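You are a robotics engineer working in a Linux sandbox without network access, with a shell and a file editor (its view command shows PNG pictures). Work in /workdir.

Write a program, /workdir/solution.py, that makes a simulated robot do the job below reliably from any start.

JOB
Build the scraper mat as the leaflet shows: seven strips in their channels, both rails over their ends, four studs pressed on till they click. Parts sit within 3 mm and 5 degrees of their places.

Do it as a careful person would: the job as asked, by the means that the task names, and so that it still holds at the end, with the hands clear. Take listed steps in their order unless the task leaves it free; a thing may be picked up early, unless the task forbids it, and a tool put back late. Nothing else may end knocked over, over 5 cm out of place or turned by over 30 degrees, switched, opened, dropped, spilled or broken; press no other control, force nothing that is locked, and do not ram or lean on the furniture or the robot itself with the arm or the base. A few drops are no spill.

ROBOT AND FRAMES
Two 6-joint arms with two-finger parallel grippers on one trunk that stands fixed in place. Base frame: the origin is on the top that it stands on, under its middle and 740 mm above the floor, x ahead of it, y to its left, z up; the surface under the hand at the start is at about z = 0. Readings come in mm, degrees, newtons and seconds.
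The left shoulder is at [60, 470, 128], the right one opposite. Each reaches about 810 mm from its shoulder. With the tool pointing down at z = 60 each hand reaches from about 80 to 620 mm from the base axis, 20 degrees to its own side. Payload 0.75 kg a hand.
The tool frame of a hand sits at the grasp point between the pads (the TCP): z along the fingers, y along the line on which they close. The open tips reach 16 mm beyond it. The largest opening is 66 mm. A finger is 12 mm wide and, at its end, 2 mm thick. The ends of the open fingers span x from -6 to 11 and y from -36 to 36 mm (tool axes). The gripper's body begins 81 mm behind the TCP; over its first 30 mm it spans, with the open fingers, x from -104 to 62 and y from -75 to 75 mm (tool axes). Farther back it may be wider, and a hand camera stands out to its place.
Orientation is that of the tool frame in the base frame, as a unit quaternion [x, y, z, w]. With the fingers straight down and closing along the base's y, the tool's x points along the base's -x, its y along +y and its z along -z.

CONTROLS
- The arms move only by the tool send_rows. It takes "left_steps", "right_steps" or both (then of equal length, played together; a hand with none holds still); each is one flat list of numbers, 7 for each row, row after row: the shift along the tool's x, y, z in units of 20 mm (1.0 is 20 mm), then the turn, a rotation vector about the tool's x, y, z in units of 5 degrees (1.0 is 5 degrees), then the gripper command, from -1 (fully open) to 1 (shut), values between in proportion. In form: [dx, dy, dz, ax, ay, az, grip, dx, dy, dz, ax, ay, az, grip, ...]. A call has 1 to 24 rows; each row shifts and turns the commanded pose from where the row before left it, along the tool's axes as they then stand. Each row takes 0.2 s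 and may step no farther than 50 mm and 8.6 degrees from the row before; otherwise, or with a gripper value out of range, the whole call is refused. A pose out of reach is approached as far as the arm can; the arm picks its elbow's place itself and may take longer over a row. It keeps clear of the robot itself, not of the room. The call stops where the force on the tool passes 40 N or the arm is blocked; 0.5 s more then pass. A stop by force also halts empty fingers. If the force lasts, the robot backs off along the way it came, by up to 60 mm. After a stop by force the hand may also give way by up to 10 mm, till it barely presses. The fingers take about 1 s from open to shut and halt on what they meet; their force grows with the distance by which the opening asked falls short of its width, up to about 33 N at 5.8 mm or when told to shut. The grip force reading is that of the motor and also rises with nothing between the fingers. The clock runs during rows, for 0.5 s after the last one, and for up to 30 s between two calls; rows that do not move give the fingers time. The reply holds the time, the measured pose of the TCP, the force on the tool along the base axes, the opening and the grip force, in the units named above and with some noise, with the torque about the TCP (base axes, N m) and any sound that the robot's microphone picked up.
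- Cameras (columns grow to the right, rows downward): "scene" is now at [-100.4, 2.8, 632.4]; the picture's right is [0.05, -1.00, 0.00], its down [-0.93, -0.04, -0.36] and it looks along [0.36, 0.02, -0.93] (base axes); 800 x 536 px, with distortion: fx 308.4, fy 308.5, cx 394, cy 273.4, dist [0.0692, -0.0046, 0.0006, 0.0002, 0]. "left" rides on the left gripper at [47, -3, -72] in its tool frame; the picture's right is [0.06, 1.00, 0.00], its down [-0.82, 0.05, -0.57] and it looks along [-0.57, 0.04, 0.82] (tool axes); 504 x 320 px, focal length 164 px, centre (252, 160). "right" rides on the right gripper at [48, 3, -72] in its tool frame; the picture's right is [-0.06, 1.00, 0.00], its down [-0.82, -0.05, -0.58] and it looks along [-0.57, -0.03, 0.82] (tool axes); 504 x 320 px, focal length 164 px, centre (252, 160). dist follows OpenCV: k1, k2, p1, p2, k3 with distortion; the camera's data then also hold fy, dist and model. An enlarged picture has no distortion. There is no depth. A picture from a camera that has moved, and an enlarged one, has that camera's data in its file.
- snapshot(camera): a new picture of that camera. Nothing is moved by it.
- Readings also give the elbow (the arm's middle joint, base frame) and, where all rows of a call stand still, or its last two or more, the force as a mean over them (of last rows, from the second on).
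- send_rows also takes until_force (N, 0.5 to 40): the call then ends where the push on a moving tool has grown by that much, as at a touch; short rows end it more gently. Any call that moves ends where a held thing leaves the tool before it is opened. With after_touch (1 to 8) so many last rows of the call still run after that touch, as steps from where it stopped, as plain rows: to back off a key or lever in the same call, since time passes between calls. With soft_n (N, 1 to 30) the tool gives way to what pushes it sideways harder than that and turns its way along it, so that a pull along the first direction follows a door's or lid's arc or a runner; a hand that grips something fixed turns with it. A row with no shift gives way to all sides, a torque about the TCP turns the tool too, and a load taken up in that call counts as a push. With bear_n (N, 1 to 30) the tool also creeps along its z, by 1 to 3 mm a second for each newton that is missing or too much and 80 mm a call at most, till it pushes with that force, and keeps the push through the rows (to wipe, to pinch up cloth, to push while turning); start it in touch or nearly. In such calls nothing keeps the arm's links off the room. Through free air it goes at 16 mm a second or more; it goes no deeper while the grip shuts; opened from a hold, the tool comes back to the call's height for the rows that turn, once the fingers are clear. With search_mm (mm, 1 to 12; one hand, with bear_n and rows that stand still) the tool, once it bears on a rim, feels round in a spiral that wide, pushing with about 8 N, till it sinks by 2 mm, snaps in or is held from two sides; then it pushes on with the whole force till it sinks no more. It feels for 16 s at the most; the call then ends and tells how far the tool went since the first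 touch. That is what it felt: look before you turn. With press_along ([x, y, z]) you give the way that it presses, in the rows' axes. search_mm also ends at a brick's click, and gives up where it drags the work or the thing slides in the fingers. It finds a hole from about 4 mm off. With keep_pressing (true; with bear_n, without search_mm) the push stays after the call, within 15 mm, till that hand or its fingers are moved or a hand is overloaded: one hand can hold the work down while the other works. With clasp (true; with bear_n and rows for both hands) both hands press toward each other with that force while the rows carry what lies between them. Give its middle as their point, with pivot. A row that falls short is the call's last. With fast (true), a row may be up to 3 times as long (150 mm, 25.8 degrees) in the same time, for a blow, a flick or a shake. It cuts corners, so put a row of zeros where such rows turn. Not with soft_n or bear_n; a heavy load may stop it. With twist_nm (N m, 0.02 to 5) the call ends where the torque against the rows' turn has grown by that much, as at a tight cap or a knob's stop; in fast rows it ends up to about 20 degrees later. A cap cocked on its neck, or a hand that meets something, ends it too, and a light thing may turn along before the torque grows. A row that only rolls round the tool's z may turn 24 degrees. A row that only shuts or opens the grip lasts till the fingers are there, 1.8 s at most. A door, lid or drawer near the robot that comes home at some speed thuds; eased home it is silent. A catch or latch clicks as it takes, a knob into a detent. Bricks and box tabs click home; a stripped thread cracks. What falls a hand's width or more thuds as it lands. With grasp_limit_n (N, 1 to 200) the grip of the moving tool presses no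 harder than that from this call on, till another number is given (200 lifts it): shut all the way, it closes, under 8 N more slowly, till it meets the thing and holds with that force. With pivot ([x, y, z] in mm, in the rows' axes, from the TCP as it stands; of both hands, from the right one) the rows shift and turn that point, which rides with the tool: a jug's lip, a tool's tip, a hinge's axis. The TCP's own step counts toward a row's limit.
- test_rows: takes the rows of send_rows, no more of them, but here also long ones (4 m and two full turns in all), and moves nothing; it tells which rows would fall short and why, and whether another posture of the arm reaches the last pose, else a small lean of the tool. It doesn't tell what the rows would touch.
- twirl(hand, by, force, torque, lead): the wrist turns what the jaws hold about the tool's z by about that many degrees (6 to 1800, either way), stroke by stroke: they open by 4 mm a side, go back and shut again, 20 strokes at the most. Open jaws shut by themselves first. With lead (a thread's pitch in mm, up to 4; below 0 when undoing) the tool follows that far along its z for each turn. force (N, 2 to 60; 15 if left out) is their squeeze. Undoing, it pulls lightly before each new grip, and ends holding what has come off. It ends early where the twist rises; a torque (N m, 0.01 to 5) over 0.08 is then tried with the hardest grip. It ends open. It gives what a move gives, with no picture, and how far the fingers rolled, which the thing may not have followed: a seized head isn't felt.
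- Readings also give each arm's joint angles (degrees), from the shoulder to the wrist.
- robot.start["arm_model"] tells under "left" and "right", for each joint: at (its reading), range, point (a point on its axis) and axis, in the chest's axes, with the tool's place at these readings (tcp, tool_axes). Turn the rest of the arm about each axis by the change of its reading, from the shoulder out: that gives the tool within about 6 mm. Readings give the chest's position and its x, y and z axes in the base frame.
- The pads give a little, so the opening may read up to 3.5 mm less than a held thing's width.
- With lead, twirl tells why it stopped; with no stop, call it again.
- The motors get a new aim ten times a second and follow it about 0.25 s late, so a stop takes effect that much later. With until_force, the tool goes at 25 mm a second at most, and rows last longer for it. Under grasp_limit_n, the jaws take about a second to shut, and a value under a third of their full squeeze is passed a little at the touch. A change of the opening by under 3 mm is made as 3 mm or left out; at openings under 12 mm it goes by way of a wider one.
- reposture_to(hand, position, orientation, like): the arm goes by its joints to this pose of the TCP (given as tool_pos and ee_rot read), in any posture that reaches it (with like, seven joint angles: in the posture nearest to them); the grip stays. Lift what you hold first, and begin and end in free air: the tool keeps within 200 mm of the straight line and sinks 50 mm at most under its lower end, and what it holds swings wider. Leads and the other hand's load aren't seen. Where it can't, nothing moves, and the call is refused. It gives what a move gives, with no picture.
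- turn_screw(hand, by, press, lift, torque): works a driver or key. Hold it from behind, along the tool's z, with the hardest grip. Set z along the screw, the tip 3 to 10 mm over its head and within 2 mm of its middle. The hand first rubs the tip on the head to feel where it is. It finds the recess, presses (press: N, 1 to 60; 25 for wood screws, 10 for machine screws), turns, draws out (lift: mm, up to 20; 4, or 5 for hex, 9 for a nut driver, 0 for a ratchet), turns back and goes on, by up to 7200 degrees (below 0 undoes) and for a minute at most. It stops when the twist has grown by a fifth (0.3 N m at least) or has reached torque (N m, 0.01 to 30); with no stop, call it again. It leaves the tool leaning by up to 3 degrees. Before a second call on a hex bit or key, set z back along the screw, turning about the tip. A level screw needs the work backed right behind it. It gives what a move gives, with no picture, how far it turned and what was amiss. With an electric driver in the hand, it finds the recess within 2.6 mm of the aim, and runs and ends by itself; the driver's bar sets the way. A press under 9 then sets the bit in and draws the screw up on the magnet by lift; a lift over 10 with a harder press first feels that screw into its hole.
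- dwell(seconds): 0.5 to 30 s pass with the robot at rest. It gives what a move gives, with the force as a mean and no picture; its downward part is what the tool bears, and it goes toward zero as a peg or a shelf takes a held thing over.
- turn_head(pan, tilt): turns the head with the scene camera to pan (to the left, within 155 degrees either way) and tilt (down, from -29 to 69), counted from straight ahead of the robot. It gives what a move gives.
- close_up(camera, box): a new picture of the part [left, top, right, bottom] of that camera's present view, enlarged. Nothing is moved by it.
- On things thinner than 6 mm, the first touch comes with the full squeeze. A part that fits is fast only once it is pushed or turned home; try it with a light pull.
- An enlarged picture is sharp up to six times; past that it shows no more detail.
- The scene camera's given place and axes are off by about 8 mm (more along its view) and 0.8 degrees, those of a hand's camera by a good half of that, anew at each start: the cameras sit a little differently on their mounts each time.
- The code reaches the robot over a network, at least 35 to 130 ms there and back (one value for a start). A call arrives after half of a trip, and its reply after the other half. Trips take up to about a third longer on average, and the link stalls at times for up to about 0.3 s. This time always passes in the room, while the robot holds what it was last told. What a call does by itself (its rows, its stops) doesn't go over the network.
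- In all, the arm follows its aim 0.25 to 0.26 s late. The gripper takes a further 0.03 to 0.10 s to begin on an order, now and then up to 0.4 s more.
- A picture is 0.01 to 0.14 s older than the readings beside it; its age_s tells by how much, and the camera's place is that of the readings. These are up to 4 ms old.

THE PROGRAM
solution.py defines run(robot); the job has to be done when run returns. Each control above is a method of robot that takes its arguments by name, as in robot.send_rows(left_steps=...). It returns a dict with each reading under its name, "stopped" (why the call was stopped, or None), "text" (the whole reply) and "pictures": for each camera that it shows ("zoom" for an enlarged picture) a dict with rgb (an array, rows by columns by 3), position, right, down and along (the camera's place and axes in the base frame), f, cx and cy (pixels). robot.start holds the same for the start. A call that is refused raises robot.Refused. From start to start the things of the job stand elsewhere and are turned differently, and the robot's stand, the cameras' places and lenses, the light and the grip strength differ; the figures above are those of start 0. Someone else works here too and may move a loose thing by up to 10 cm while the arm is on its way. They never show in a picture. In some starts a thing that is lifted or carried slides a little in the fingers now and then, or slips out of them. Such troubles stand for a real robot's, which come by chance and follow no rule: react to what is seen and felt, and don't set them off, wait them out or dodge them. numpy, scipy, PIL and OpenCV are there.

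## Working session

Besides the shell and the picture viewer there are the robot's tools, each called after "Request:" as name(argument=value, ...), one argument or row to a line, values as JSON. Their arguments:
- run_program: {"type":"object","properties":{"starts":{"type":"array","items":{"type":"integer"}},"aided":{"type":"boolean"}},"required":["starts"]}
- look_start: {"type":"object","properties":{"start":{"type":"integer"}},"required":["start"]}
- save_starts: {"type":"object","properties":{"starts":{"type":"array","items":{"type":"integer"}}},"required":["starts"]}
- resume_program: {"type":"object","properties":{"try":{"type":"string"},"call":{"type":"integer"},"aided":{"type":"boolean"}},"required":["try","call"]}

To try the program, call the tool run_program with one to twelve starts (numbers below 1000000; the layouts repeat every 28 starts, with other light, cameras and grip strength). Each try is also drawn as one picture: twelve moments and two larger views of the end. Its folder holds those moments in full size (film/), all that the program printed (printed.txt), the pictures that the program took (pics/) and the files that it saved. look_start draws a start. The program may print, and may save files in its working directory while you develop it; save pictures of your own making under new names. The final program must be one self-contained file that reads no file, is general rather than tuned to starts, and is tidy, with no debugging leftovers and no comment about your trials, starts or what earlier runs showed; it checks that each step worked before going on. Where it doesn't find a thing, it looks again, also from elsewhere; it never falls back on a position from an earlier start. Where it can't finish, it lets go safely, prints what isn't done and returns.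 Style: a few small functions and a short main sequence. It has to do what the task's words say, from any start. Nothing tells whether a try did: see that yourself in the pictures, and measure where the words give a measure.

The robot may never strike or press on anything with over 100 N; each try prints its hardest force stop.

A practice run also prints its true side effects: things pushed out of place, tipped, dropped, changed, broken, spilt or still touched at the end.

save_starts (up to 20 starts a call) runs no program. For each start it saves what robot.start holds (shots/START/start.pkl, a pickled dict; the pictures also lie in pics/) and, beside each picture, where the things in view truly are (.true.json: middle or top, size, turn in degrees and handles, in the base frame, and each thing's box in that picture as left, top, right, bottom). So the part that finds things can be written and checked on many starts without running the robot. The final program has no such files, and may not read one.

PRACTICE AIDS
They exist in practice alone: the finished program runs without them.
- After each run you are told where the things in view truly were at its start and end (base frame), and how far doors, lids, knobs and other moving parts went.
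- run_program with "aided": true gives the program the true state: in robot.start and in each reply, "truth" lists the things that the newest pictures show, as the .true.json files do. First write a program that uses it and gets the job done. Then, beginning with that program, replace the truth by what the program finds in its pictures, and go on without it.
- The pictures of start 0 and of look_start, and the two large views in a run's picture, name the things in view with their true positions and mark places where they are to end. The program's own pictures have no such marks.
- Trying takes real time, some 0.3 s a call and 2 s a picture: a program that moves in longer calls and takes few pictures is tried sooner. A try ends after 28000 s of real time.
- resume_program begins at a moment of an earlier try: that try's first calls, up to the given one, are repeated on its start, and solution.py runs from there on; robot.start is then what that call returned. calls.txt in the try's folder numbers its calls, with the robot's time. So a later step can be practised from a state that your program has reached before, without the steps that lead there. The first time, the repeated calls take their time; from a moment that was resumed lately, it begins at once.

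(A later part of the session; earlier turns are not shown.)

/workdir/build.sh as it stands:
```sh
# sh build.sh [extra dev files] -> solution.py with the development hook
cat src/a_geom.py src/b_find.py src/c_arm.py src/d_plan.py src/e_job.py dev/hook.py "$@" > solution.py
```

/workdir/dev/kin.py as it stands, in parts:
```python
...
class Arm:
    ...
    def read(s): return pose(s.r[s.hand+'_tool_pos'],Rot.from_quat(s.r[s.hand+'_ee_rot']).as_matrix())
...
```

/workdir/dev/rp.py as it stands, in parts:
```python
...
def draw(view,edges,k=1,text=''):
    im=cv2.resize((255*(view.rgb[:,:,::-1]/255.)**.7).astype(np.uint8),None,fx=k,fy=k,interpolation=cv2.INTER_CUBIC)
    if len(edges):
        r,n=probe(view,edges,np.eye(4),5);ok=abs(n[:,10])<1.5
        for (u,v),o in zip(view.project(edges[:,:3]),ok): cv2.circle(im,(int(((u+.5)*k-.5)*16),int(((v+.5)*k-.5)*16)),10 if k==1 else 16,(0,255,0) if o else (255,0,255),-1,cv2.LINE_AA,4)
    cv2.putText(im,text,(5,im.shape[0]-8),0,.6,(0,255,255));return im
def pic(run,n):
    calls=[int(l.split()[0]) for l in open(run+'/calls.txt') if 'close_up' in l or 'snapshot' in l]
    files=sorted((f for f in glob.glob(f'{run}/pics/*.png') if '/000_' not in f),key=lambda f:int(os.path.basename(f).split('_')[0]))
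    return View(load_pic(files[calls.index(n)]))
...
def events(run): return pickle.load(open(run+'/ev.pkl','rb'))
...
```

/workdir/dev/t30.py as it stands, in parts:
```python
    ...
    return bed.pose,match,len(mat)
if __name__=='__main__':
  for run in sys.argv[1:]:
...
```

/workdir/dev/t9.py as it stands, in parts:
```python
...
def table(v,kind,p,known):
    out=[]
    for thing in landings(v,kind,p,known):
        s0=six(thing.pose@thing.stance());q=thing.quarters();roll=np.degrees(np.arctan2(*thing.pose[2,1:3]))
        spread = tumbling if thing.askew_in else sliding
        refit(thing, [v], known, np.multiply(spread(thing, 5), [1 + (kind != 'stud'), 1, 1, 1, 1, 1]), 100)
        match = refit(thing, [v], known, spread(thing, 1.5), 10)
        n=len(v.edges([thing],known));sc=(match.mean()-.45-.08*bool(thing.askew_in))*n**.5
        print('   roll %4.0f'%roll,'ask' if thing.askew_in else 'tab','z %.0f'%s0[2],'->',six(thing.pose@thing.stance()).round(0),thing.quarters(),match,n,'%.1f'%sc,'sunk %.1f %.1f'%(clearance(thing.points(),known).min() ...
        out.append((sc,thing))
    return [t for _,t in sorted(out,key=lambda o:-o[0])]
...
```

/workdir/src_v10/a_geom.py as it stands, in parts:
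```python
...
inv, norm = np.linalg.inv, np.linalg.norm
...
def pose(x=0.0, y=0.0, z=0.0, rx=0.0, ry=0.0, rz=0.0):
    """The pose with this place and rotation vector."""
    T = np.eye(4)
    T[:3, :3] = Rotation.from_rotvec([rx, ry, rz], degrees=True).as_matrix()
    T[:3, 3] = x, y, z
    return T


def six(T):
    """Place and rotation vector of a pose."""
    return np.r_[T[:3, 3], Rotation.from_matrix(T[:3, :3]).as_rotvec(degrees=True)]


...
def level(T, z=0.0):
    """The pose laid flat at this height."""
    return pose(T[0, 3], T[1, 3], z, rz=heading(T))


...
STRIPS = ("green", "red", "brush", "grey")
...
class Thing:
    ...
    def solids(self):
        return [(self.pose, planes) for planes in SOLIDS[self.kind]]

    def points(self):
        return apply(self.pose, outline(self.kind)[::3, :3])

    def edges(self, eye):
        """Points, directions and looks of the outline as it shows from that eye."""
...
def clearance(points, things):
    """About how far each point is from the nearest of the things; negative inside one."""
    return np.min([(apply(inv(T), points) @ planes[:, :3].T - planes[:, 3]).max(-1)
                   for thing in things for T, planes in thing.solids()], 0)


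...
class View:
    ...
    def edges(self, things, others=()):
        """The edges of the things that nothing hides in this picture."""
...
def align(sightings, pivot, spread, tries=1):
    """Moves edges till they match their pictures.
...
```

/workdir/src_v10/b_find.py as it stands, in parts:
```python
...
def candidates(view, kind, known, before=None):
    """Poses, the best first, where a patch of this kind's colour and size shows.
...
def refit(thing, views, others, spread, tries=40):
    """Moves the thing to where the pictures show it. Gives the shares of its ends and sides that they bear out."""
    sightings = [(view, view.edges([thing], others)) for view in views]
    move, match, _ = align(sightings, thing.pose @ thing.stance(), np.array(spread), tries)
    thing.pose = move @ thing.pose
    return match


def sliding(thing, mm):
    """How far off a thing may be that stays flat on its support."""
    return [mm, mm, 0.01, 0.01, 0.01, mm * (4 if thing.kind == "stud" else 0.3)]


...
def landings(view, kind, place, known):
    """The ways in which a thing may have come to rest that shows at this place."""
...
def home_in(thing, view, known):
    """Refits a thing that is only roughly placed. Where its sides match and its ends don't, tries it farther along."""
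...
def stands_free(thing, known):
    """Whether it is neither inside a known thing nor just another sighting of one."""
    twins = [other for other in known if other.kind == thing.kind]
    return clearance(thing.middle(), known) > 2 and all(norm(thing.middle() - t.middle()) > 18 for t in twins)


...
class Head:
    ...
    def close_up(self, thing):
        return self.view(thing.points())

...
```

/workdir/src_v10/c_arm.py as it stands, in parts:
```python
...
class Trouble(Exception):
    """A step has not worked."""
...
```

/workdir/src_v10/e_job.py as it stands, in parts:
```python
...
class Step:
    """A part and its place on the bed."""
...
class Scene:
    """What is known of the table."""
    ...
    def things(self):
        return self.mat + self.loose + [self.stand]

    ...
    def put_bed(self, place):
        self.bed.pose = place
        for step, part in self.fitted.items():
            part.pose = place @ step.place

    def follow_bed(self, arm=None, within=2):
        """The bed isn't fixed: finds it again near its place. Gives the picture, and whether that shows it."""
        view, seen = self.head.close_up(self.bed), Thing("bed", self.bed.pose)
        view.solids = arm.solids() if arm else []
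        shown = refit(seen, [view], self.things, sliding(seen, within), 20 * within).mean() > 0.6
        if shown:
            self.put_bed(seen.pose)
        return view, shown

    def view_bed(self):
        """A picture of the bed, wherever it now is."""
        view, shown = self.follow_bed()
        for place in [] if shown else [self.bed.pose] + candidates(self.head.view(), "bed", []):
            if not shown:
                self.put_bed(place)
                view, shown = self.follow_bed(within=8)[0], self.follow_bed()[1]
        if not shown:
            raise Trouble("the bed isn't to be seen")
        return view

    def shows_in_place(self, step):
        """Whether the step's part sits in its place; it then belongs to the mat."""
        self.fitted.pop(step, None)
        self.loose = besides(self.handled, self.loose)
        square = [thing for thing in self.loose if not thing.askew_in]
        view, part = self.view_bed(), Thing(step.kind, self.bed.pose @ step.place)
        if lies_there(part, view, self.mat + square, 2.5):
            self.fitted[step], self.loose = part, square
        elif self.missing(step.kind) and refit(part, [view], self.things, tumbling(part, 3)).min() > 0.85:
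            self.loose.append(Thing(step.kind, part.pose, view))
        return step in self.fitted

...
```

```bash
cd /workdir; awk -F'[][]' '$2>=419 && $2<=521' runs/030_start90210/log.txt | grep -vE 'refit (stud|leaflet)|learn l 1 ' | cut -c1-165 | awk -F'[][]' '($2>=419&&$2<=449)||($2>=499)' | grep -vE '^\[[0-9]+\]   l 1 at' | head -90
```

```text
[419]   refit rail match 1.00 1.00 moved [-0.45  0.02 -0.    0.    0.   -0.  ] at [ 371.7 -430.7   -0.     0.     0.    -9.1]
[419]   refit rail match 1.00 1.00 moved [-0.08  0.38  0.   -0.   -0.    0.03] at [450.6  65.4  10.4   0.2  -0.5  92.2]
[419] PICK left rail [450.9  65.5  14.4   0.2  -0.5  92.2] q0 askew cost 16.3 hold [18.   0.   0.1  0.  12.   0. ] goal [456.   65.9  12.    0.   -0.   91.9]
[421]   l 27 at [450.6  85.1  74.2] off [ 0.4  1.6 -2.4] [0.2 0.4 0.3] dq [-0.19  0.28 -0.06  0.08  0.25  0.12] F [-15.6  12.4  -2.4] gap 42.0 0.0 t 610.1
[422]   learn l 200 match 0.82 0.87 551 shift [1.1 1.5 1.6] [0.9  0.13 0.09] 
[422]   refit rail match 0.99 1.00 moved [ 0.03  0.14  0.14  0.    0.14 -0.11] at [450.8  65.5  10.5   0.1  -0.4  92.1]
[423]   l 3 at [451.   86.   33.9] off [0.9 0.9 2.4] [ 0.1 -0.2  0.3] dq [-0.02 -0.25 -0.04 -0.3   0.12  0.36] F [ 2.8 -2.7  5.1] gap 42.0 0.2 t 611.8
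[425]   learn l 200 match 0.78 0.69 394 shift [-0.  -0.   0.5] [-0.   -0.02 -0.06] 
[425]   refit rail match 0.97 0.99 moved [ 0.05  0.06  0.09  0.04  0.03 -0.04] at [450.8  65.6  10.6   0.1  -0.4  92. ]
[426]   l 4 at [449.1  81.5  19.3] off [-1.  -2.1  4.5] [-0.5 -0.3 -0. ] dq [ 0.18 -0.61  0.3   0.18 -0.29  0.07] F [ 4.1 -3.1  6.7] gap 41.7 0.1 t 614.4
[427]   l 2 at [450.6  81.5  18. ] off [ 0.5 -2.   3.3] [-0.5 -0.3  0.1] dq [ 0.08 -0.31 -0.    0.18 -0.29  0.07] F [-9.2  4.4  4.9] gap 41.7 0.1 t 615.5
[432]   l 6 at [447.1  90.1  40.6] off [ -2.7   9.3 -26.5] [2.5 1.8 0. ] dq [-0.3   1.86  1.46 -0.67 -0.31 -0.19] F [ -2.2  -2.6 -14.1] gap 31.4 33.1 t 621.0
[432] PICK -> [ 2.7  0.  -2.4  0.  -0.4  0. ]
[433]   l 3 at [417.1  85.3  61.9] off [ 4.9  5.7 -6.5] [1.1 0.1 0.4] dq [-0.52  0.76 -0.19 -0.79  0.17  0.12] F [ 20.1 -15.7  -8.7] gap 31.4 32.8 t 622.5
[433] SIGHT
[434]   refit bed match 0.05 0.10 moved [-0.49  4.02 -0.    0.    0.    0.31] at [347.4  66.2  -0.    0.   -0.    2.2]
[435]   learn l 200 match 0.00 0.00 421 shift [0. 0. 0.] [-0. -0. -0.] [-0.  0.  0.  0.  0.  0.]
[435] TROUBLE in sight the hand's camera doesn't show what it should
[435] TROUBLE in bring the hand's camera doesn't show what it should
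[435] RECOVER
[436]   l 3 at [415.4  86.6  73.7] off [ -1.7   1.2 -11.3] [1.  0.8 0.1] dq [ 0.1   1.01  0.32 -0.18 -0.09  0.18] F [  0.5   0.  -14.6] gap 31.4 32.8 t 624.1
[437] PUT_DOWN [450.4  65.6  10.6   0.   -0.5  92.2]
[438]   l 2 at [441.7  81.5  54.6] off [ -8.2   0.7 -12.5] [ 1.4  1.3 -1.8] dq [ 0.5   0.86  0.66 -0.07  0.59 -1.19] F [-18.1  15.3  -9. ] gap 31.4 33.0 t 626.4
[439]   learn l 200 match 0.94 0.46 397 shift [ 3.4 -3.6 -3. ] [-0.11  0.66  0.64] [-0.  0.  0.  0.  0.  0.]
[440]   learn l 100 match 0.00 0.00 116 shift [0. 0. 0.] [ 0. -0.  0.] [-0.  0.  0.  0.  0.  0.]
[440]   learn l 100 match 0.00 0.00 125 shift [0. 0. 0.] [ 0. -0.  0.] [-0.  0.  0.  0.  0.  0.]
[440]   learn l 100 match 1.00 0.88 116 shift [0. 0. 0.] [ 0. -0.  0.] [ 2.3  0.5 -0.   0.4 -9.8 -1. ]
[440]   learn l 100 match 1.00 1.00 107 shift [-0.  -0.3  0.5] [ 0.41 -0.14 -0.03] [ 0.1 -0.1 -1.6 -1.2 -0.8 -0.1]
[441]   l 4 at [453.1  76.7  34.2] off [ 3.  -2.7 10.1] [-0.6 -1.2 -0.5] dq [ 0.08 -0.66 -0.69 -0.22  0.18 -0.35] F [ 11.1 -11.7  -3.3] gap 32.5 32.8 t 628.3
[442]   l 2 at [451.9  77.9  25.3] off [ 1.8 -1.5  1.1] [-0.6 -0.4 -0.2] dq [-0.12  0.04 -0.09  0.58 -0.42 -0.75] F [-1.4 -3.   4.4] gap 32.2 32.9 t 629.4
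[443]   l 3 at [451.   79.6  15.5] off [1.  0.2 1.3] [-0.2 -0.4  0.1] dq [-0.02 -0.29  0.31 -0.03 -0.51 -0.07] F [ 2.1 -2.9  4.5] gap 32.2 33.4 t 630.6
[445]   l 7 at [455.1  92.6  64.3] off [1.  2.  1.6] [ 0.2 -0.2  0.3] dq [-0.09 -0.31  0.14 -0.45 -0.02  0.39] F [-0.8  0.7 -7.5] gap 42.3 0.1 t 633.5
[447]   l 25 at [300.7 468.9 279. ] off [ 0.7 -1.1 -1. ] [-0.2 -0.4 -0.3] dq [ 0.04 -0.18  0.34  0.26 -0.56 -0.18] F [ 1.   0.3 -7. ] gap 42.3 0.1 t 640.5
[448]   refit bed match 0.56 0.88 moved [-4.54  4.49 -0.    0.   -0.   -1.11] at [343.3  66.5  -0.    0.   -0.    0.8]
[448]   refit rail match 0.56 0.18 moved [ 0.29  1.27 -0.   -0.    0.    0.09] at [450.   68.4  12.    0.   -0.   90.9]
[448]   refit rail match 1.00 0.99 moved [-0.6   1.9  -4.41 -0.7  -3.04 -1.35] at [449.4  67.5   7.6   1.9  -2.9  89.4]
[448] SEATED rail False
[448] BRING rail 10
[449]   refit rail match 1.00 1.00 moved [-0.5   0.03 -0.    0.    0.   -0.01] at [ 371.6 -430.7   -0.     0.     0.    -9.2]
[449]   refit rail match 1.00 0.98 moved [-0.33  0.59 -0.   -0.   -0.   -0.02] at [448.8  67.1   7.6   1.9  -2.9  89.4]
[449] PICK left rail [449.4  67.3  11.6   1.9  -2.9  89.4] q0 askew cost 16.1 hold [  0.    0.    0.7  37.4  -0.  176.1] goal [451.3  68.1  12.    0.   -0.   90.8]
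[500] SIGHT
[501]   refit bed match 0.86 0.98 moved [-0.  0. -0.  0. -0. -0.] at [340.6  66.7  -0.    0.   -0.    0.9]
[502]   learn l 100 match 1.00 0.99 124 shift [-0.  0. -0.] [-0.    0.    0.01] [-0.  -0.1  0.1  0.  -0.2 -0.1]
[502]   learn l 100 match 1.00 1.00 103 shift [ 0.  -0.2  0.1] [-0.06 -0.    0.04] [ 0.  -0.   0.2 -0.   0.2  0. ]
[502] SIGHT -> [107.   -0.9  29.8  -0.1   0.1  89.9] grip [  3.    0.2  -3.7  -0.1 -13.6  -0.1]
[504]   l 3 at [449.3  67.   28. ] off [ 0.5  0.7 -0.2] [ 0.2 -0.1 -0. ] dq [-0.02  0.07 -0.12 -0.22  0.15  0.04] F [ 2.  -1.   5.2] gap 31.4 32.4 t 735.5
[505]   l 2 at [450.1  66.5  27.2] off [1.3 0.2 4.9] [ 0.1 -0.2  0. ] dq [-0.02 -0.21 -0.62 -0.31  0.71  0.24] F [-5.2  8.   9.7] gap 31.4 33.1 t 736.6
[505] THREAD_ON -> [109.3   0.2  23.   -0.1  -0.2  90. ]
[507]   l 6 at [450.3  70.9  79.4] off [0.5 0.1 5.5] [-0.4 -0.6 -0.2] dq [-0.02 -0.77  0.37 -0.03 -0.33 -0.25] F [-1.   0.  -7.2] gap 41.2 0.0 t 739.2
[509]   l 26 at [301.9 468.4 280.5] off [ 1.9 -1.6  0.5] [0.3 0.1 0.4] dq [ 0.55  0.5  -0.52 -0.26  0.19  0.9 ] F [ 0.4 -1.1 -7.4] gap 41.2 0.1 t 746.1
[510]   refit bed match 0.59 0.94 moved [ 0.06 -0.01 -0.    0.    0.   -0.  ] at [340.6  66.7  -0.    0.   -0.    0.9]
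[510]   refit rail match 0.49 0.30 moved [ 0.64  3.15 -0.    0.   -0.   -0.01] at [445.5  68.9  12.    0.   -0.   90.9]
[510]   refit rail match 0.62 0.67 moved [ -0.54   3.92 -10.61   4.37  -0.07   0.07] at [444.7  67.7   1.4   3.5   3.4  90.9]
[510] SEATED rail False
[510] BRING rail 14
[511]   refit rail match 1.00 1.00 moved [-0.49  0.04 -0.    0.    0.   -0.01] at [ 371.7 -430.7   -0.     0.     0.    -9.1]
[512]   recognise rail [480. 772.  27.] -> 0.0 0.00
[513]   recognise rail [449.8  68.5  90.9] -> 0.0 0.00
[514]   recognise rail [744. 488. -90.] -> 0.0 0.00
[515]   recognise rail [540. 724.   0.] -> 0.0 0.00
[516]   recognise rail [476. 720.   0.] -> 0.0 0.00
[517]   recognise rail [452.  68. -90.] -> 0.0 0.00
[518]   recognise rail [ 472. -784.  -24.] -> 0.0 0.00
[519]   recognise rail [224.  96. -90.] -> 2.6 0.69 rail [207.1  57.8  26.5   2.9  -3.8 -89.3] q0 askew
[520]   recognise rail [224.  36. -90.] -> 0.1 0.50 rail [215.1  -3.3  14.1  22.8 -22.8 -87.1] q0 askew
[520] PICK left rail [207.1  57.8  26.5   2.9  -3.8 -89.3] q0 askew cost 9.2 hold [-18.    0.    0.1   0.  -12.    0. ] goal [448.6  68.3  12.    0.    0.  -89.1]
[521]   l 21 at [209.6  81.6  92.8] off [2.6 5.8 4.3] [0.  0.1 0.3] dq [-0.69 -1.05  0.53  0.2   0.57 -0.5 ] F [-4.2 10.4 -1.4] gap 53.2 0.1 t 758.9
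```

```bash
cd /workdir; cat > /tmp/a.py <<'E'
exec(open('/workdir/dev/rp.py').read())
run='runs/030_start90210'
v=pic(run,517);a=draw(v,[],1)
v=pic(run,519);b=draw(v,[],1)
im=np.hstack([a,b]);print(im.shape);cv2.imwrite('/tmp/m.png',im)
E
python3 /tmp/a.py; ls runs/030_start90210/film | tail -4
```

```text
(538, 1600, 3)
08_569s.png
09_700s.png
10_819s.png
11_922s.png
```

View /tmp/m.png

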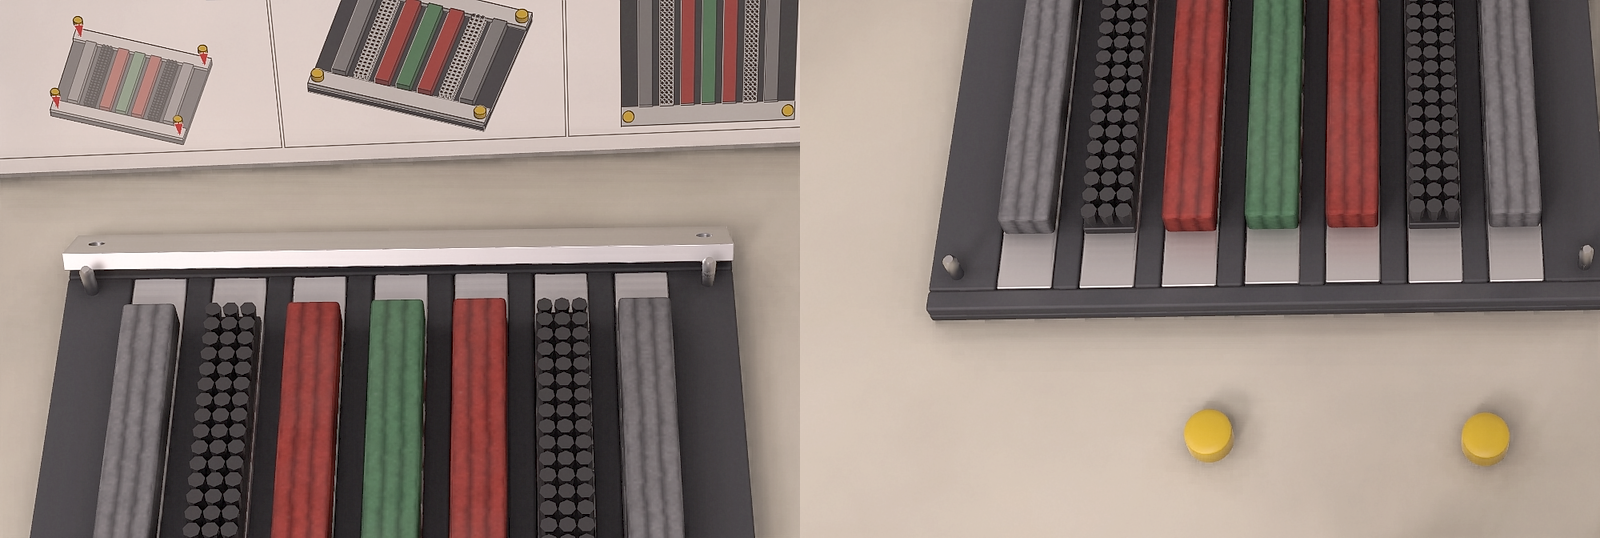

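```bash
cd /workdir; cat > /tmp/a.py <<'E'
exec(open('/workdir/dev/t30.py').read().split("if __name__")[0])
run='runs/030_start90210'
ims=[]
for call in (517,519):
    ev=[e for e in events(run) if e['what']=='recognise' and e['call']==call][0]
    c,p,s=ev['view'];v=pic(run,c);v.pose=p;v.solids=s
    known=things(ev['others'])
    for t in known:
        if t.kind=='bed' or (t.kind in STRIPS and t.pose[2,3]>4): t.pose=pose(2.46,.04)@t.pose
    for thing in landings(v,'rail',ev['place'],known):
        s0=six(thing.pose);m=home_in(thing,v,known)
        sunk = min(clearance(thing.points(), known).min(), thing.points()[:, 2].min())
        print(call,s0.round(0),'->',six(thing.pose).round(1),m.round(2),'sunk %.1f'%sunk,'free',stands_free(thing,known),len(v.edges([thing],known)))
    if call==517:
        bed=[t for t in known if t.kind=='bed'][0];print(six(bed.pose))
        t=Thing('rail',bed.pose@pose(130,1,12,rz=-90)@pose(rx=-25)@pose(z=-4),v)
        ims.append(draw(v,v.edges([t],known),2)[380:640])
        m=home_in(t,v,known);print('true-ish',six(t.pose),m);ims.append(draw(v,v.edges([t],known),2)[380:640])
cv2.imwrite('/tmp/m.png',np.vstack(ims))
E
python3 /tmp/a.py
```

```text
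517 [455.  68.   0.   0.   0. -90.] -> [445.3  67.6  -0.   -0.   -0.  -89.1] [0.93 0.93] sunk -3.0 free False 14
517 [433.  65.  26.   0.   0. -90.] -> [430.2  70.1  18.2  -5.8   3.7 -90.3] [0.41 0.72] sunk -7.3 free False 195
517 [428.  65.  35.  27. -27. -87.] -> [427.4  71.8  33.7  29.6 -29.8 -85.7] [0.38 0.38] sunk -3.0 free True 200
517 [437.  66.  19. -27.  27. -87.] -> [437.5  91.9  22.3 -40.7  39.7 -82.8] [0.   0.86] sunk -1.9 free True 150
[343.1   66.71  -0.     0.    -0.     0.88]
true-ish [459.23 104.5   -7.77 -28.37  27.83 -86.03] [0.   0.73]
519 [225.  96.   0.   0.   0. -90.] -> [216.4  65.   -0.    0.   -0.  -89.1] [0.46 0.94] sunk -3.0 free False 103
519 [221.  95.  10.   0.   0. -90.] -> [215.   95.5   7.1   7.1  -6.8 -88.9] [0.19 0.6 ] sunk -2.5 free True 200
519 [216.  93.  20.   0.   0. -90.] -> [210.3  59.4  17.2   4.6  -5.  -89.2] [0.62 0.71] sunk 5.5 free True 172
519 [224.  95.   9.  27. -27. -87.] -> [217.9  62.9   6.2  22.2 -21.  -87.1] [0.47 0.71] sunk -2.6 free True 183
519 [214.  94.  19. -27.  27. -87.] -> [209.1  80.9  12.7  -4.5   3.6 -89.3] [0.2  0.48] sunk -0.4 free True 200
```

View /tmp/m.png

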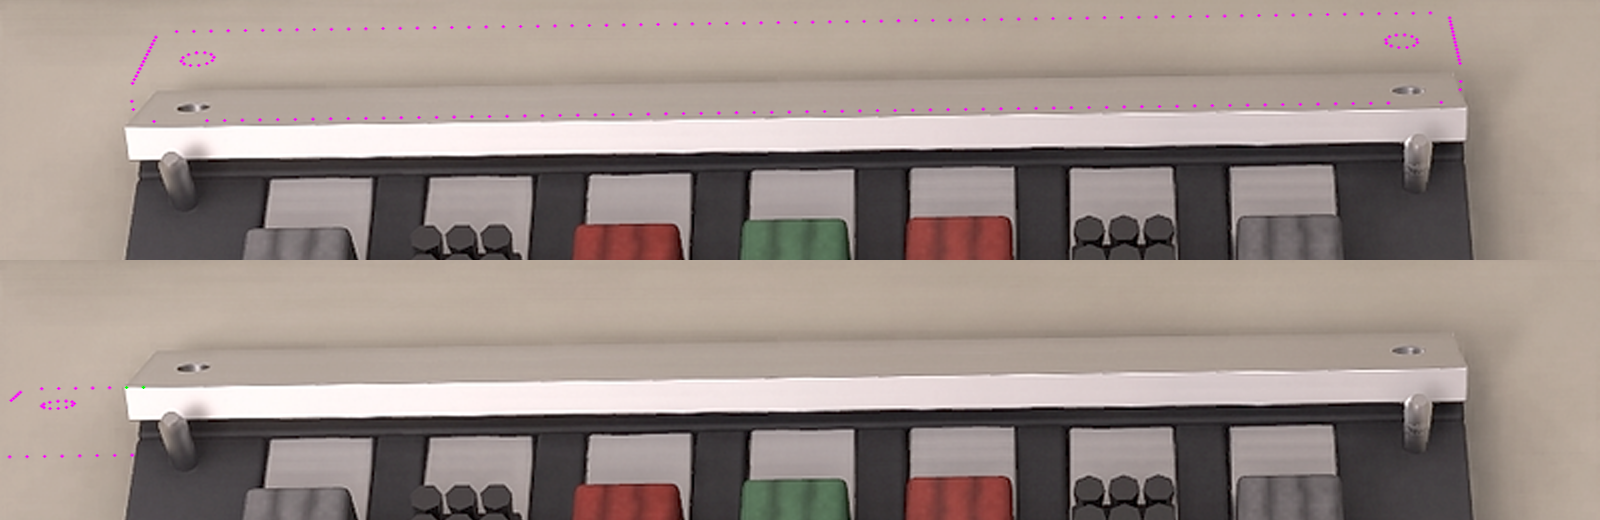

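```bash
cd /workdir; sed -i 's/pose(rx=-25)/pose(rx=25)/; s/for call in (517,519)/for call in (517,)/' /tmp/a.py; sed -i 's/^    for thing in landings/    for thing in [] and landings/' /tmp/a.py; python3 /tmp/a.py
```

```text
[343.1   66.71  -0.     0.    -0.     0.88]
true-ish [472.98  67.53   5.79  20.25 -20.89 -86.86] [0.09 0.04]
```

View /tmp/m.png

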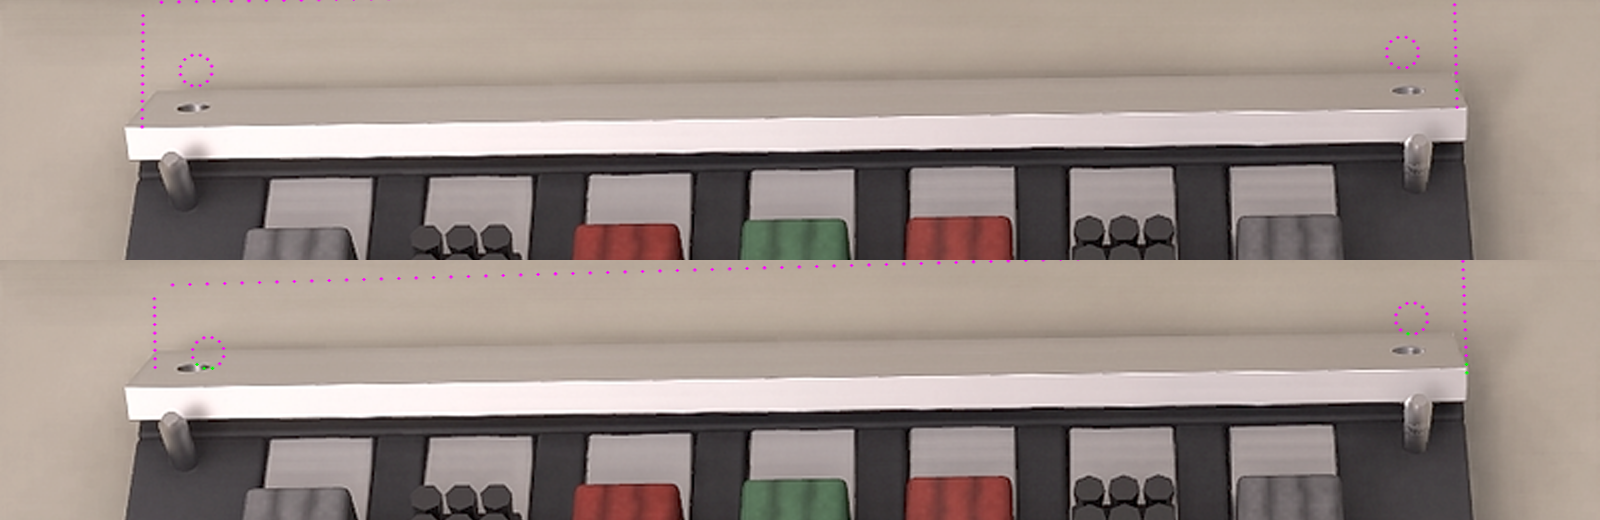

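```bash
cd /workdir; cat > dev/t31.py <<'E'
# offline: whole-mat match in recorded bed pictures, at the right place and from displaced starts
exec(open('/workdir/dev/rp.py').read())
def mat_of(ts):
    bed=[t for t in ts if t.kind=='bed'][0]
    return [bed]+[t for t in ts if t.kind not in('robot','leaflet','bed') and t.pose[2,3]>4 and abs(six(inv(bed.pose)@t.pose)[3:5]).max()<.01 and abs((inv(bed.pose)@t.pose)[:2,3]).max()<140]
def fit(v,ts,marks,mm,tries):
    mat=mat_of(ts);bed=mat[0]
    move,match,_=align([(v,v.edges(marks or mat,ts))],bed.pose,np.array(sliding(bed,mm)),tries)
    for t in mat: t.pose=move@t.pose
    return match
def cases(run,every=1):
    for ev in [e for e in events(run) if e['what']=='refit' and e['kind']=='bed' and len(e['others'])>1][::every]:
        c,p,s=ev['views'][0];v=pic(run,c);v.pose=p;v.solids=s
        yield c,v,ev
if __name__=='__main__':
  for run in sys.argv[1:]:
    for c,v,ev in cases(run):
        ts=things(ev['others']);m=fit(v,ts,None,2,40);T=mat_of(ts)[0].pose
        out=f'{run[-6:]} {c} n={len(mat_of(ts))} arm={int(bool(v.solids))} {m[0]:.2f} {m[1]:.2f} |'
        if not v.solids:
          for dx in (-17,-7,7,17):
            ts2=things(ev['others']);mat=mat_of(ts2);mv=T@pose(dx)@inv(mat[0].pose)
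            for t in mat: t.pose=mv@t.pose
            m=fit(v,ts2,None,2,40);out+=f' {six(inv(T)@mat[0].pose)[0]:6.1f} {m[0]:.2f} {m[1]:.2f};'
        print(out)
E
(timeout 550 python3 dev/t31.py runs/030_start60606 runs/030_start77031 > /tmp/o1.txt 2>&1 & timeout 550 python3 dev/t31.py runs/030_start90210 runs/030_start1001 > /tmp/o2.txt 2>&1; wait); grep 'arm=0' /tmp/o2.txt | awk 'NR%2==0'| cut -c1-150; echo; cat /tmp/o1.txt /tmp/o2.txt | grep 'arm=1' | awk '{print $5,$6,$1,$2}' | sort -n | head -12
```

```text
t90210 53 n=1 arm=0 1.00 1.00 |  -13.8 0.38 0.93;   -0.0 1.00 1.00;    0.0 1.00 1.00;   14.0 0.49 0.94;
t90210 82 n=2 arm=0 1.00 0.97 |  -13.8 0.28 0.87;   -0.0 1.00 0.97;    0.0 1.00 0.97;   14.0 0.42 0.90;
t90210 110 n=3 arm=0 1.00 0.95 |  -13.8 0.22 0.84;   -0.0 1.00 0.95;    0.0 1.00 0.95;   13.9 0.38 0.85;
t90210 141 n=4 arm=0 0.94 0.91 |  -13.7 0.25 0.80;   -0.0 0.93 0.91;    0.0 0.95 0.91;   13.8 0.32 0.81;
t90210 169 n=5 arm=0 0.96 0.88 |  -12.9 0.23 0.76;   -0.0 0.95 0.88;    0.0 0.97 0.88;   13.7 0.30 0.78;
t90210 204 n=6 arm=0 0.97 0.86 |  -12.9 0.24 0.74;   -0.0 0.97 0.86;    0.0 0.97 0.86;   15.8 0.35 0.75;
t90210 240 n=7 arm=0 0.97 0.85 |  -12.8 0.24 0.72;   -0.0 0.97 0.85;    0.0 0.97 0.85;   15.7 0.36 0.72;
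t90210 272 n=7 arm=0 0.97 0.82 |  -12.8 0.23 0.70;   -0.0 0.97 0.83;    0.0 0.97 0.82;   15.7 0.38 0.68;
t90210 274 n=7 arm=0 1.00 0.92 |  -12.8 0.23 0.77;   -0.0 1.00 0.91;    0.0 1.00 0.92;   15.7 0.39 0.77;
t90210 276 n=7 arm=0 0.97 0.86 |  -12.8 0.21 0.71;   -0.0 0.97 0.86;    0.0 0.97 0.86;   15.7 0.36 0.72;
t90210 278 n=7 arm=0 0.97 0.82 |  -12.8 0.23 0.69;   -0.0 0.96 0.82;    0.0 0.99 0.82;   15.7 0.38 0.69;
t90210 327 n=8 arm=0 0.70 0.73 |  -13.0 0.23 0.70;   -0.1 0.71 0.74;    0.0 0.70 0.73;   15.8 0.38 0.64;
t90210 351 n=8 arm=0 0.70 0.73 |  -13.0 0.24 0.67;   -0.1 0.70 0.72;    0.0 0.70 0.72;   15.8 0.38 0.63;
t90210 374 n=8 arm=0 0.70 0.76 |  -13.1 0.24 0.71;   -0.1 0.70 0.76;    0.0 0.70 0.76;   15.8 0.38 0.68;
t90210 397 n=8 arm=0 0.70 0.77 |  -13.1 0.24 0.72;   -0.1 0.70 0.77;    0.0 0.70 0.77;   15.9 0.37 0.68;
t90210 418 n=8 arm=0 0.70 0.78 |  -13.1 0.24 0.72;   -0.1 0.70 0.78;    0.0 0.70 0.78;   15.9 0.37 0.69;
t90210 461 n=8 arm=0 0.23 0.75 |  -13.0 0.72 0.87;  -12.9 0.72 0.87;    2.4 0.25 0.73;   15.9 0.15 0.67;
t90210 480 n=8 arm=0 0.23 0.74 |  -13.0 0.72 0.88;  -12.9 0.72 0.87;    2.4 0.25 0.74;   15.8 0.14 0.67;
t90210 535 n=8 arm=0 0.44 0.75 |  -15.5 0.85 0.89;  -15.4 0.85 0.89;    0.1 0.45 0.75;   13.3 0.12 0.65;
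t90210 582 n=8 arm=0 0.44 0.74 |  -15.5 0.85 0.89;  -15.4 0.85 0.89;    0.1 0.46 0.75;   13.3 0.14 0.65;
t90210 627 n=8 arm=0 0.44 0.75 |  -15.5 0.85 0.89;  -15.4 0.85 0.89;    0.1 0.45 0.74;   13.3 0.12 0.66;
rt1001 51 n=1 arm=0 1.00 1.00 |  -13.7 0.33 0.92;   -0.0 1.00 1.00;    0.0 1.00 1.00;   14.1 0.52 0.95;
rt1001 83 n=2 arm=0 0.95 0.99 |  -13.7 0.26 0.90;   -0.0 0.95 0.99;    0.0 0.95 0.99;   14.0 0.45 0.91;
rt1001 112 n=3 arm=0 0.96 0.96 |  -13.8 0.19 0.86;   -0.0 0.96 0.96;    0.0 0.96 0.96;   13.9 0.38 0.86;
rt1001 159 n=3 arm=0 0.96 0.93 |  -13.8 0.18 0.82;   -0.0 0.96 0.92;    0.0 0.96 0.93;   13.9 0.38 0.85;
rt1001 188 n=4 arm=0 0.95 0.83 |  -13.7 0.20 0.73;   -0.0 0.96 0.83;    0.0 0.98 0.83;   13.7 0.32 0.74;
rt1001 217 n=5 arm=0 1.00 0.87 |  -12.8 0.21 0.76;   -0.0 0.99 0.87;    0.0 0.99 0.87;   15.9 0.33 0.76;
rt1001 246 n=6 arm=0 1.00 0.79 |  -12.9 0.22 0.68;   -0.0 1.00 0.80;    0.0 1.00 0.79;   15.8 0.36 0.67;
rt1001 276 n=7 arm=0 0.98 0.83 |  -12.9 0.22 0.70;   -0.0 0.98 0.83;    0.0 0.98 0.83;   15.7 0.37 0.69;
rt1001 278 n=7 arm=0 1.00 0.78 |  -12.8 0.23 0.64;   -0.0 1.00 0.78;    0.0 1.00 0.78;   15.7 0.38 0.65;
rt1001 280 n=7 arm=0 0.99 0.79 |  -12.8 0.20 0.65;   -0.0 0.98 0.79;    0.0 1.00 0.79;   15.7 0.35 0.65;
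rt1001 282 n=7 arm=0 1.00 0.79 |  -12.8 0.22 0.67;   -0.0 1.00 0.80;    0.0 1.00 0.80;   15.7 0.38 0.66;
rt1001 284 n=8 arm=0 1.00 0.85 |  -12.8 0.24 0.71;   -0.0 1.00 0.85;    0.0 1.00 0.85;   15.7 0.36 0.70;
rt1001 331 n=9 arm=0 0.99 0.83 |  -13.0 0.26 0.69;   -0.0 0.99 0.83;    0.0 0.99 0.83;   15.5 0.25 0.71;
rt1001 366 n=9 arm=0 0.73 0.74 |  -22.1 0.09 0.65;   -0.0 0.73 0.74;    0.0 0.73 0.74;   17.5 0.17 0.57;
rt1001 368 n=10 arm=0 0.99 0.84 |  -14.3 0.05 0.66;   -0.0 0.99 0.84;    0.0 0.99 0.84;   10.8 0.21 0.67;
rt1001 421 n=11 arm=0 0.99 0.82 |  -14.2 0.06 0.64;   -0.0 0.99 0.83;    0.0 0.99 0.82;   10.8 0.22 0.63;
rt1001 467 n=11 arm=0 0.97 0.77 |  -14.3 0.05 0.62;   -0.0 0.98 0.77;    0.0 0.97 0.77;   10.8 0.22 0.61;
rt1001 510 n=12 arm=0 0.98 0.77 |  -14.2 0.06 0.57;   -0.0 0.98 0.77;    0.0 0.98 0.77;   10.8 0.21 0.58;
rt1001 554 n=13 arm=0 0.98 0.72 |  -19.7 0.06 0.51;   -0.0 0.98 0.72;    0.0 0.98 0.73;   10.9 0.22 0.55;

0.20 0.48 t90210 434
0.40 0.76 t90210 494
0.41 0.86 t90210 491
0.43 0.78 t90210 501
0.80 0.90 t90210 181
0.84 0.91 t77031 244
0.85 0.95 t90210 186
0.86 0.65 rt1001 345
0.86 0.96 t77031 247
0.87 0.74 t77031 394
0.88 0.68 rt1001 352
0.89 0.88 rt1001 201
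```

```bash
cd /workdir
cat > dev/t32.py <<'E'
exec(open('/workdir/dev/t31.py').read().split("if __name__")[0])
import time
for run in sys.argv[2:]:
    bad=0;n=0;tt=0;worst=1;rng=np.random.default_rng(0);miss=0;k=0
    for c,v,ev in cases(run,int(sys.argv[1])):
        old=Thing('bed',ev['pose']);m0=refit(old,[v],things(ev['others']),ev['spread'],ev['tries'])
        ts=things(ev['others']);t0=time.time();m=fit(v,ts,None,7,100);fit(v,ts,mat_of(ts)[:1],1,1);tt+=time.time()-t0;n+=1
        T=mat_of(ts)[0].pose;d=six(inv(old.pose)@T)[[0,1,5]];worst=min(worst,m[0])
        if abs(d).max()>.3 or m.min()<.62: print(' ',run[-6:],c,len(mat_of(ts)),'arm',bool(v.solids),d.round(1),m.round(2))
        ts2=things(ev['others']);mat=mat_of(ts2);off=rng.uniform(-1,1,3)*(16,12,3);mv=T@pose(off[0],off[1],rz=off[2])@inv(mat[0].pose)
        for t in mat: t.pose=mv@t.pose
        m=fit(v,ts2,None,7,100);m2=fit(v,ts2,mat[:1],1,1);e=six(inv(T)@mat[0].pose)[[0,1,5]]
        if abs(e).max()>.3: print('   displaced',c,len(mat),bool(v.solids),off.round(0),'->',e.round(1),m.round(2))
    print(run,n,'s/fit %.2f'%(tt/n),'worst ends %.2f'%worst,flush=True)
E
(timeout 570 python3 dev/t32.py 2 runs/030_start{60606,77031,2347,5119} > /tmp/o1.txt 2>&1 & timeout 570 python3 dev/t32.py 2 runs/030_start{90210,1001,7754,13003} > /tmp/o2.txt 2>&1; wait); cat /tmp/o1.txt /tmp/o2.txt | cut -c1-130 | grep -v '\[-6.6'
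```

```text
   displaced 102 2 True [14.  8. -3.] -> [13.9  0.  -0. ] [0.61 0.91]
   displaced 535 8 False [14. 11. -3.] -> [16.2 -0.  -0. ] [0.33 0.73]
runs/030_start60606 31 s/fit 0.19 worst ends 0.71
   displaced 72 1 True [-15.   8.   2.] -> [-13.9   0.    0. ] [0.33 0.87]
   displaced 102 2 True [14.  8. -3.] -> [14.1  0.   0. ] [0.66 0.94]
   displaced 511 11 True [14. 11. -3.] -> [-0.  12.7 -0. ] [0.87 0.31]
runs/030_start77031 44 s/fit 0.17 worst ends 0.71
   displaced 105 2 False [14.  8. -3.] -> [13.8  0.   0. ] [0.46 0.88]
   displaced 355 9 True [-13.   3.   3.] -> [-0.   9.8 -0. ] [0.81 0.09]
runs/030_start2347 37 s/fit 0.18 worst ends 0.72
   displaced 98 2 True [14.  8. -3.] -> [14.2  0.  -0. ] [0.55 0.92]
runs/030_start5119 36 s/fit 0.18 worst ends 0.79
   displaced 93 2 True [14.  8. -3.] -> [14.  0.  0.] [0.52 0.93]
  t90210 448 8 arm False [-15.9   0.   -0. ] [0.72 0.88]
  t90210 470 8 arm False [-13.5   0.   -0. ] [0.72 0.88]
  t90210 491 8 arm True [-13.5   0.    0. ] [1.   0.92]
  t90210 501 8 arm True [-13.5   0.   -0. ] [1.  0.9]
  t90210 535 8 arm False [-13.5   0.    0. ] [0.85 0.89]
   displaced 535 8 False [14. 11. -3.] -> [15.9 -0.   0. ] [0.44 0.75]
  t90210 582 8 arm False [-13.5   0.   -0. ] [0.85 0.89]
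  t90210 627 8 arm False [-13.5   0.    0. ] [0.85 0.89]
runs/030_start90210 33 s/fit 0.20 worst ends 0.70
   displaced 93 2 True [14.  8. -3.] -> [13.9  0.   0. ] [0.55 0.94]
runs/030_start1001 36 s/fit 0.17 worst ends 0.77
   displaced 80 2 True [14.  8. -3.] -> [14.1  0.  -0. ] [0.57 0.93]
  rt7754 347 9 arm True [-0.  0.  0.] [0.68 0.55]
   displaced 464 11 True [14. 11. -3.] -> [-0.  13.1  0. ] [0.85 0.16]
runs/030_start7754 38 s/fit 0.16 worst ends 0.68
   displaced 101 2 True [14.  8. -3.] -> [13.8  0.   0. ] [0.57 0.87]
  t13003 356 9 arm False [0. 0. 0.] [0.8  0.61]
  t13003 358 9 arm False [0. 0. 0.] [0.79 0.6 ]
   displaced 477 12 False [14. 11. -3.] -> [ 0.  11.7 -0. ] [0.78 0.21]
  t13003 553 13 arm True [0. 0. 0.] [0.98 0.5 ]
runs/030_start13003 35 s/fit 0.17 worst ends 0.79
```

```bash
cd /workdir; cat > /tmp/e.py <<'E'
exec(open('/tmp/ed.py').read())
s=open('src/e_job.py').read()
a=s.index('    def follow_bed(');b=s.index('    def shows_in_place(')
new='''    def shift_mat(self, view, marks, mm, tries):
        """Moves the mat till these parts of it match the picture. Gives how well they do."""
        spread = np.array(sliding(self.bed, mm))
        move, match, _ = align([(view, view.edges(marks, self.things))], self.bed.pose, spread, tries)
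        self.put_bed(level(move @ self.bed.pose))
        return match.min()

    def follow_bed(self, arm=None):
        """The bed isn't fixed: finds it again near its place. Gives the picture, and how well that shows the mat."""
        view, place = self.head.close_up(self.bed), self.bed.pose
        view.solids = arm.solids() if arm else []
        match = max(self.shift_mat(view, self.mat, 7, 100) for _ in range(2))
        self.shift_mat(view, [self.bed], 1, 1)      # the parts have some play, so the bed has the last word
        if match < 0.35:
            self.put_bed(place)
        return view, match

    def view_bed(self):
        """A picture of the bed, wherever it now is."""
        sightings = [(*self.follow_bed(), self.bed.pose)]
        for place in candidates(self.head.view(), "bed", []) if sightings[0][1] < 0.55 else []:
            self.put_bed(place)
            sightings.append((*self.follow_bed(), self.bed.pose))
        view, match, place = max(sightings, key=lambda sighting: sighting[1])
        self.put_bed(place)
        if match < 0.35:
            raise Trouble("the bed isn't to be seen")
        return view

'''
open('src/e_job.py','w').write(s[:a]+new+s[b:])
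E
python3 /tmp/e.py
cat > dev/t33.py <<'E'
# offline: the new follow_bed from displaced starts, and bed candidates with the mat on it
exec(open('/workdir/dev/t31.py').read().split("if __name__")[0])
exec(open('/workdir/src/d_plan.py').read()+open('/workdir/src/e_job.py').read())
class H: pass
def scene_of(v,ts):
    sc=Scene.__new__(Scene);mat=mat_of(ts);sc.bed=mat[0];sc.stand=[t for t in ts if t.kind=='robot'][0]
    sc.fitted={Step(t.kind,inv(sc.bed.pose)@t.pose):t for t in mat[1:]};sc.loose=[t for t in ts if t not in mat and t is not sc.stand]
    sc.head=H();sc.head.close_up=lambda t:v;return sc
class A:
    def __init__(s,so): s.solids=lambda:so
if __name__=='__main__':
  for run in sys.argv[2:]:
    rng=np.random.default_rng(1);n=0
    for c,v,ev in cases(run,int(sys.argv[1])):
        arm=A(v.solids) if v.solids else None
        sc=scene_of(v,things(ev['others']));m0=sc.follow_bed(arm)[1];T=sc.bed.pose;n+=1
        old=Thing('bed',ev['pose']);refit(old,[v],things(ev['others']),ev['spread'],ev['tries']);d=six(inv(old.pose)@T)[[0,1,5]]
        if abs(d).max()>.25 or m0<(.5 if arm else .62): print(' ',c,len(sc.mat),bool(arm),d.round(1),round(m0,2))
        off=rng.uniform(-1,1,3)*(20,16,4);sc.put_bed(T@pose(off[0],off[1],rz=off[2]));m=sc.follow_bed(arm)[1];e=six(inv(T)@sc.bed.pose)[[0,1,5]]
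        if abs(e).max()>.3: print('   displaced',c,len(sc.mat),bool(arm),off.round(0),'->',e.round(1),round(m,2))
    seen=set()
    for ev in [e for e in events(run) if e['what']=='candidates' and e['kind']!='bed' and not e['view'][2]]:
        ts=things(ev['others'])
        if not any(t.kind=='bed' for t in ts) or len(mat_of(ts)) in seen: continue
        seen.add(len(mat_of(ts)));c,p,s=ev['view'];v=pic(run,c);v.pose=p;T=mat_of(ts)[0].pose
        print('   cand',len(mat_of(ts)),[tuple(six(inv(T)@x)[[0,1,5]].round().astype(int).tolist()) for x in candidates(v,'bed',[])])
    print(run,n,flush=True)
E
(timeout 570 python3 dev/t33.py 2 runs/030_start{77031,2347,5119,24680} > /tmp/o1.txt 2>&1 & timeout 570 python3 dev/t33.py 2 runs/030_start{1001,7754,13003,31415} > /tmp/o2.txt 2>&1; wait); cat /tmp/o1.txt /tmp/o2.txt | cut -c1-130
```

```text
   displaced 394 9 True [16. -2.  1.] -> [ 6.6 -0.   0. ] 0.62
   displaced 408 9 False [-19.   6.   3.] -> [-31.1  -0.    0. ] 0.41
   cand 1 [(-4, -4, 0), (0, 44, 0), (-321, -537, -45), (-3, -120, -3), (-4, 100, 3), (-3, -152, 0)]
   cand 4 [(-4, -4, 0), (-326, -537, -45), (-1, 164, 0), (-1, 196, 0)]
   cand 5 [(-4, -4, 0), (-330, -537, -45), (-4, -48, 0)]
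   cand 10 [(-324, -539, -45)]
   cand 11 [(-324, -539, -45)]
   cand 13 [(-324, -543, -45)]
runs/030_start77031 44
   displaced 355 9 True [ 19. -11.  -0.] -> [-0.  -3.1  0. ] 0.48
   displaced 367 10 False [-19.   6.   3.] -> [-30.6  -0.    0. ] 0.39
   cand 1 [(-2, 0, -1), (-3, -44, -1), (-1, 64, -1), (-337, -580, -46), (-4, -116, -1), (-1, 136, -1), (-4, -152, -1), (-302, 384,
   cand 3 [(-3, -1, -1), (-338, -581, -46), (-3, -45, -1), (-4, -125, -1), (-5, -161, -1), (-2, 63, -1), (-318, 395, 17), (-286, 4
   cand 11 [(-338, -581, -46), (-317, 395, 17), (-285, 403, -43)]
runs/030_start2347 37
   displaced 373 10 True [-19.   6.   3.] -> [-30.5  -0.    0. ] 0.42
   cand 1 [(-4, -3, 0), (-4, 61, 0), (-341, -580, -45), (-3, -115, -3), (-4, 129, 3), (-309, 384, -42)]
   cand 3 [(-4, 0, 0), (-3, -124, 0), (-341, -582, -45), (-3, -160, 0), (-306, 387, -42), (0, 56, -3), (-5, 160, 0)]
   cand 11 [(-341, -582, -45), (-309, 382, -42)]
runs/030_start5119 36
   displaced 349 9 True [ 19. -11.  -0.] -> [15.   0.4  0.5] 0.53
   cand 1 [(-2, -2, 0), (-3, 54, 0), (-313, -575, 42), (-3, 98, 0), (-3, 134, 0), (-2, -122, 0), (-2, -150, 0), (-303, 373, -42)]
   cand 3 [(-3, -3, 0), (-313, -575, 42), (-2, -131, 0), (-2, -159, 0), (-3, 161, 0), (-3, 53, 0), (-304, 373, -42)]
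   cand 10 [(-314, -579, 42), (-304, 373, -42)]
   cand 11 [(-314, -579, 42), (-304, 373, -42)]
runs/030_start24680 37
   displaced 345 9 True [ 19. -11.  -0.] -> [16.  0.  0.] 0.46
   displaced 367 9 False [-19.   6.   3.] -> [-19.    5.6   3.4] 0.32
   cand 1 [(-2, 1, 0), (2, 61, -3), (-342, -525, -45), (-307, 439, -42)]
   cand 3 [(-3, 0, 0), (-4, -128, 0), (-318, -529, 42), (-342, -525, -45), (-4, -160, 0), (-308, 439, -42), (2, 60, -3), (-6, 160,
   cand 11 [(-343, -525, -46), (-319, -529, 41), (-306, 439, -43)]
runs/030_start1001 36
   displaced 19 1 False [ 0. 14. -3.] -> [ 0. 36.  0.] 0.69
   displaced 347 9 True [16. -2.  1.] -> [6.7 0.1 0. ] 0.43
   displaced 360 9 False [-19.   6.   3.] -> [-31.6   0.   -0. ] 0.49
   cand 1 [(-1, 1, 0), (-5, 49, 3), (-307, -482, 42), (-291, -430, -24), (-5, 117, 3), (-2, -119, 0), (-303, 474, -42)]
   cand 5 [(-1, 1, 0), (-307, -482, 42), (-304, 474, -42), (-2, -127, 0), (-61, -3, 3), (-2, -159, 0), (-2, -195, 0), (-1, 125, 0)
   cand 10 [(-307, -482, 42), (-303, 474, -42)]
   cand 11 [(-307, -482, 42), (-303, 474, -42)]
runs/030_start7754 38
  356 9 False [0. 0. 0.] 0.61
  358 9 False [0. 0. 0.] 0.6
   cand 1 [(-4, -3, 1), (-4, 45, 4), (-1, 97, 1), (-330, -566, 43), (-3, -107, 1), (-3, -83, 1)]
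   cand 3 [(-4, -3, 1), (-331, -567, 43), (-3, -123, 1), (-4, 45, 4), (2, 161, -2), (-6, 209, 4)]
   cand 11 [(-331, -566, 42)]
runs/030_start13003 35
   displaced 19 1 False [ 0. 14. -3.] -> [-0.  36.1 -0. ] 0.72
   displaced 361 10 True [-19.   6.   3.] -> [-30.5   0.   -0. ] 0.43
  412 11 True [ 0. -0. -0.] 0.39
   cand 1 [(-3, -3, 0), (-3, 61, 0), (-333, -472, -45), (-6, -115, -3)]
   cand 5 [(-2, -1, 0), (-333, -469, -45), (-2, -125, 0)]
   cand 10 [(-330, -469, -45)]
runs/030_start31415 35
```

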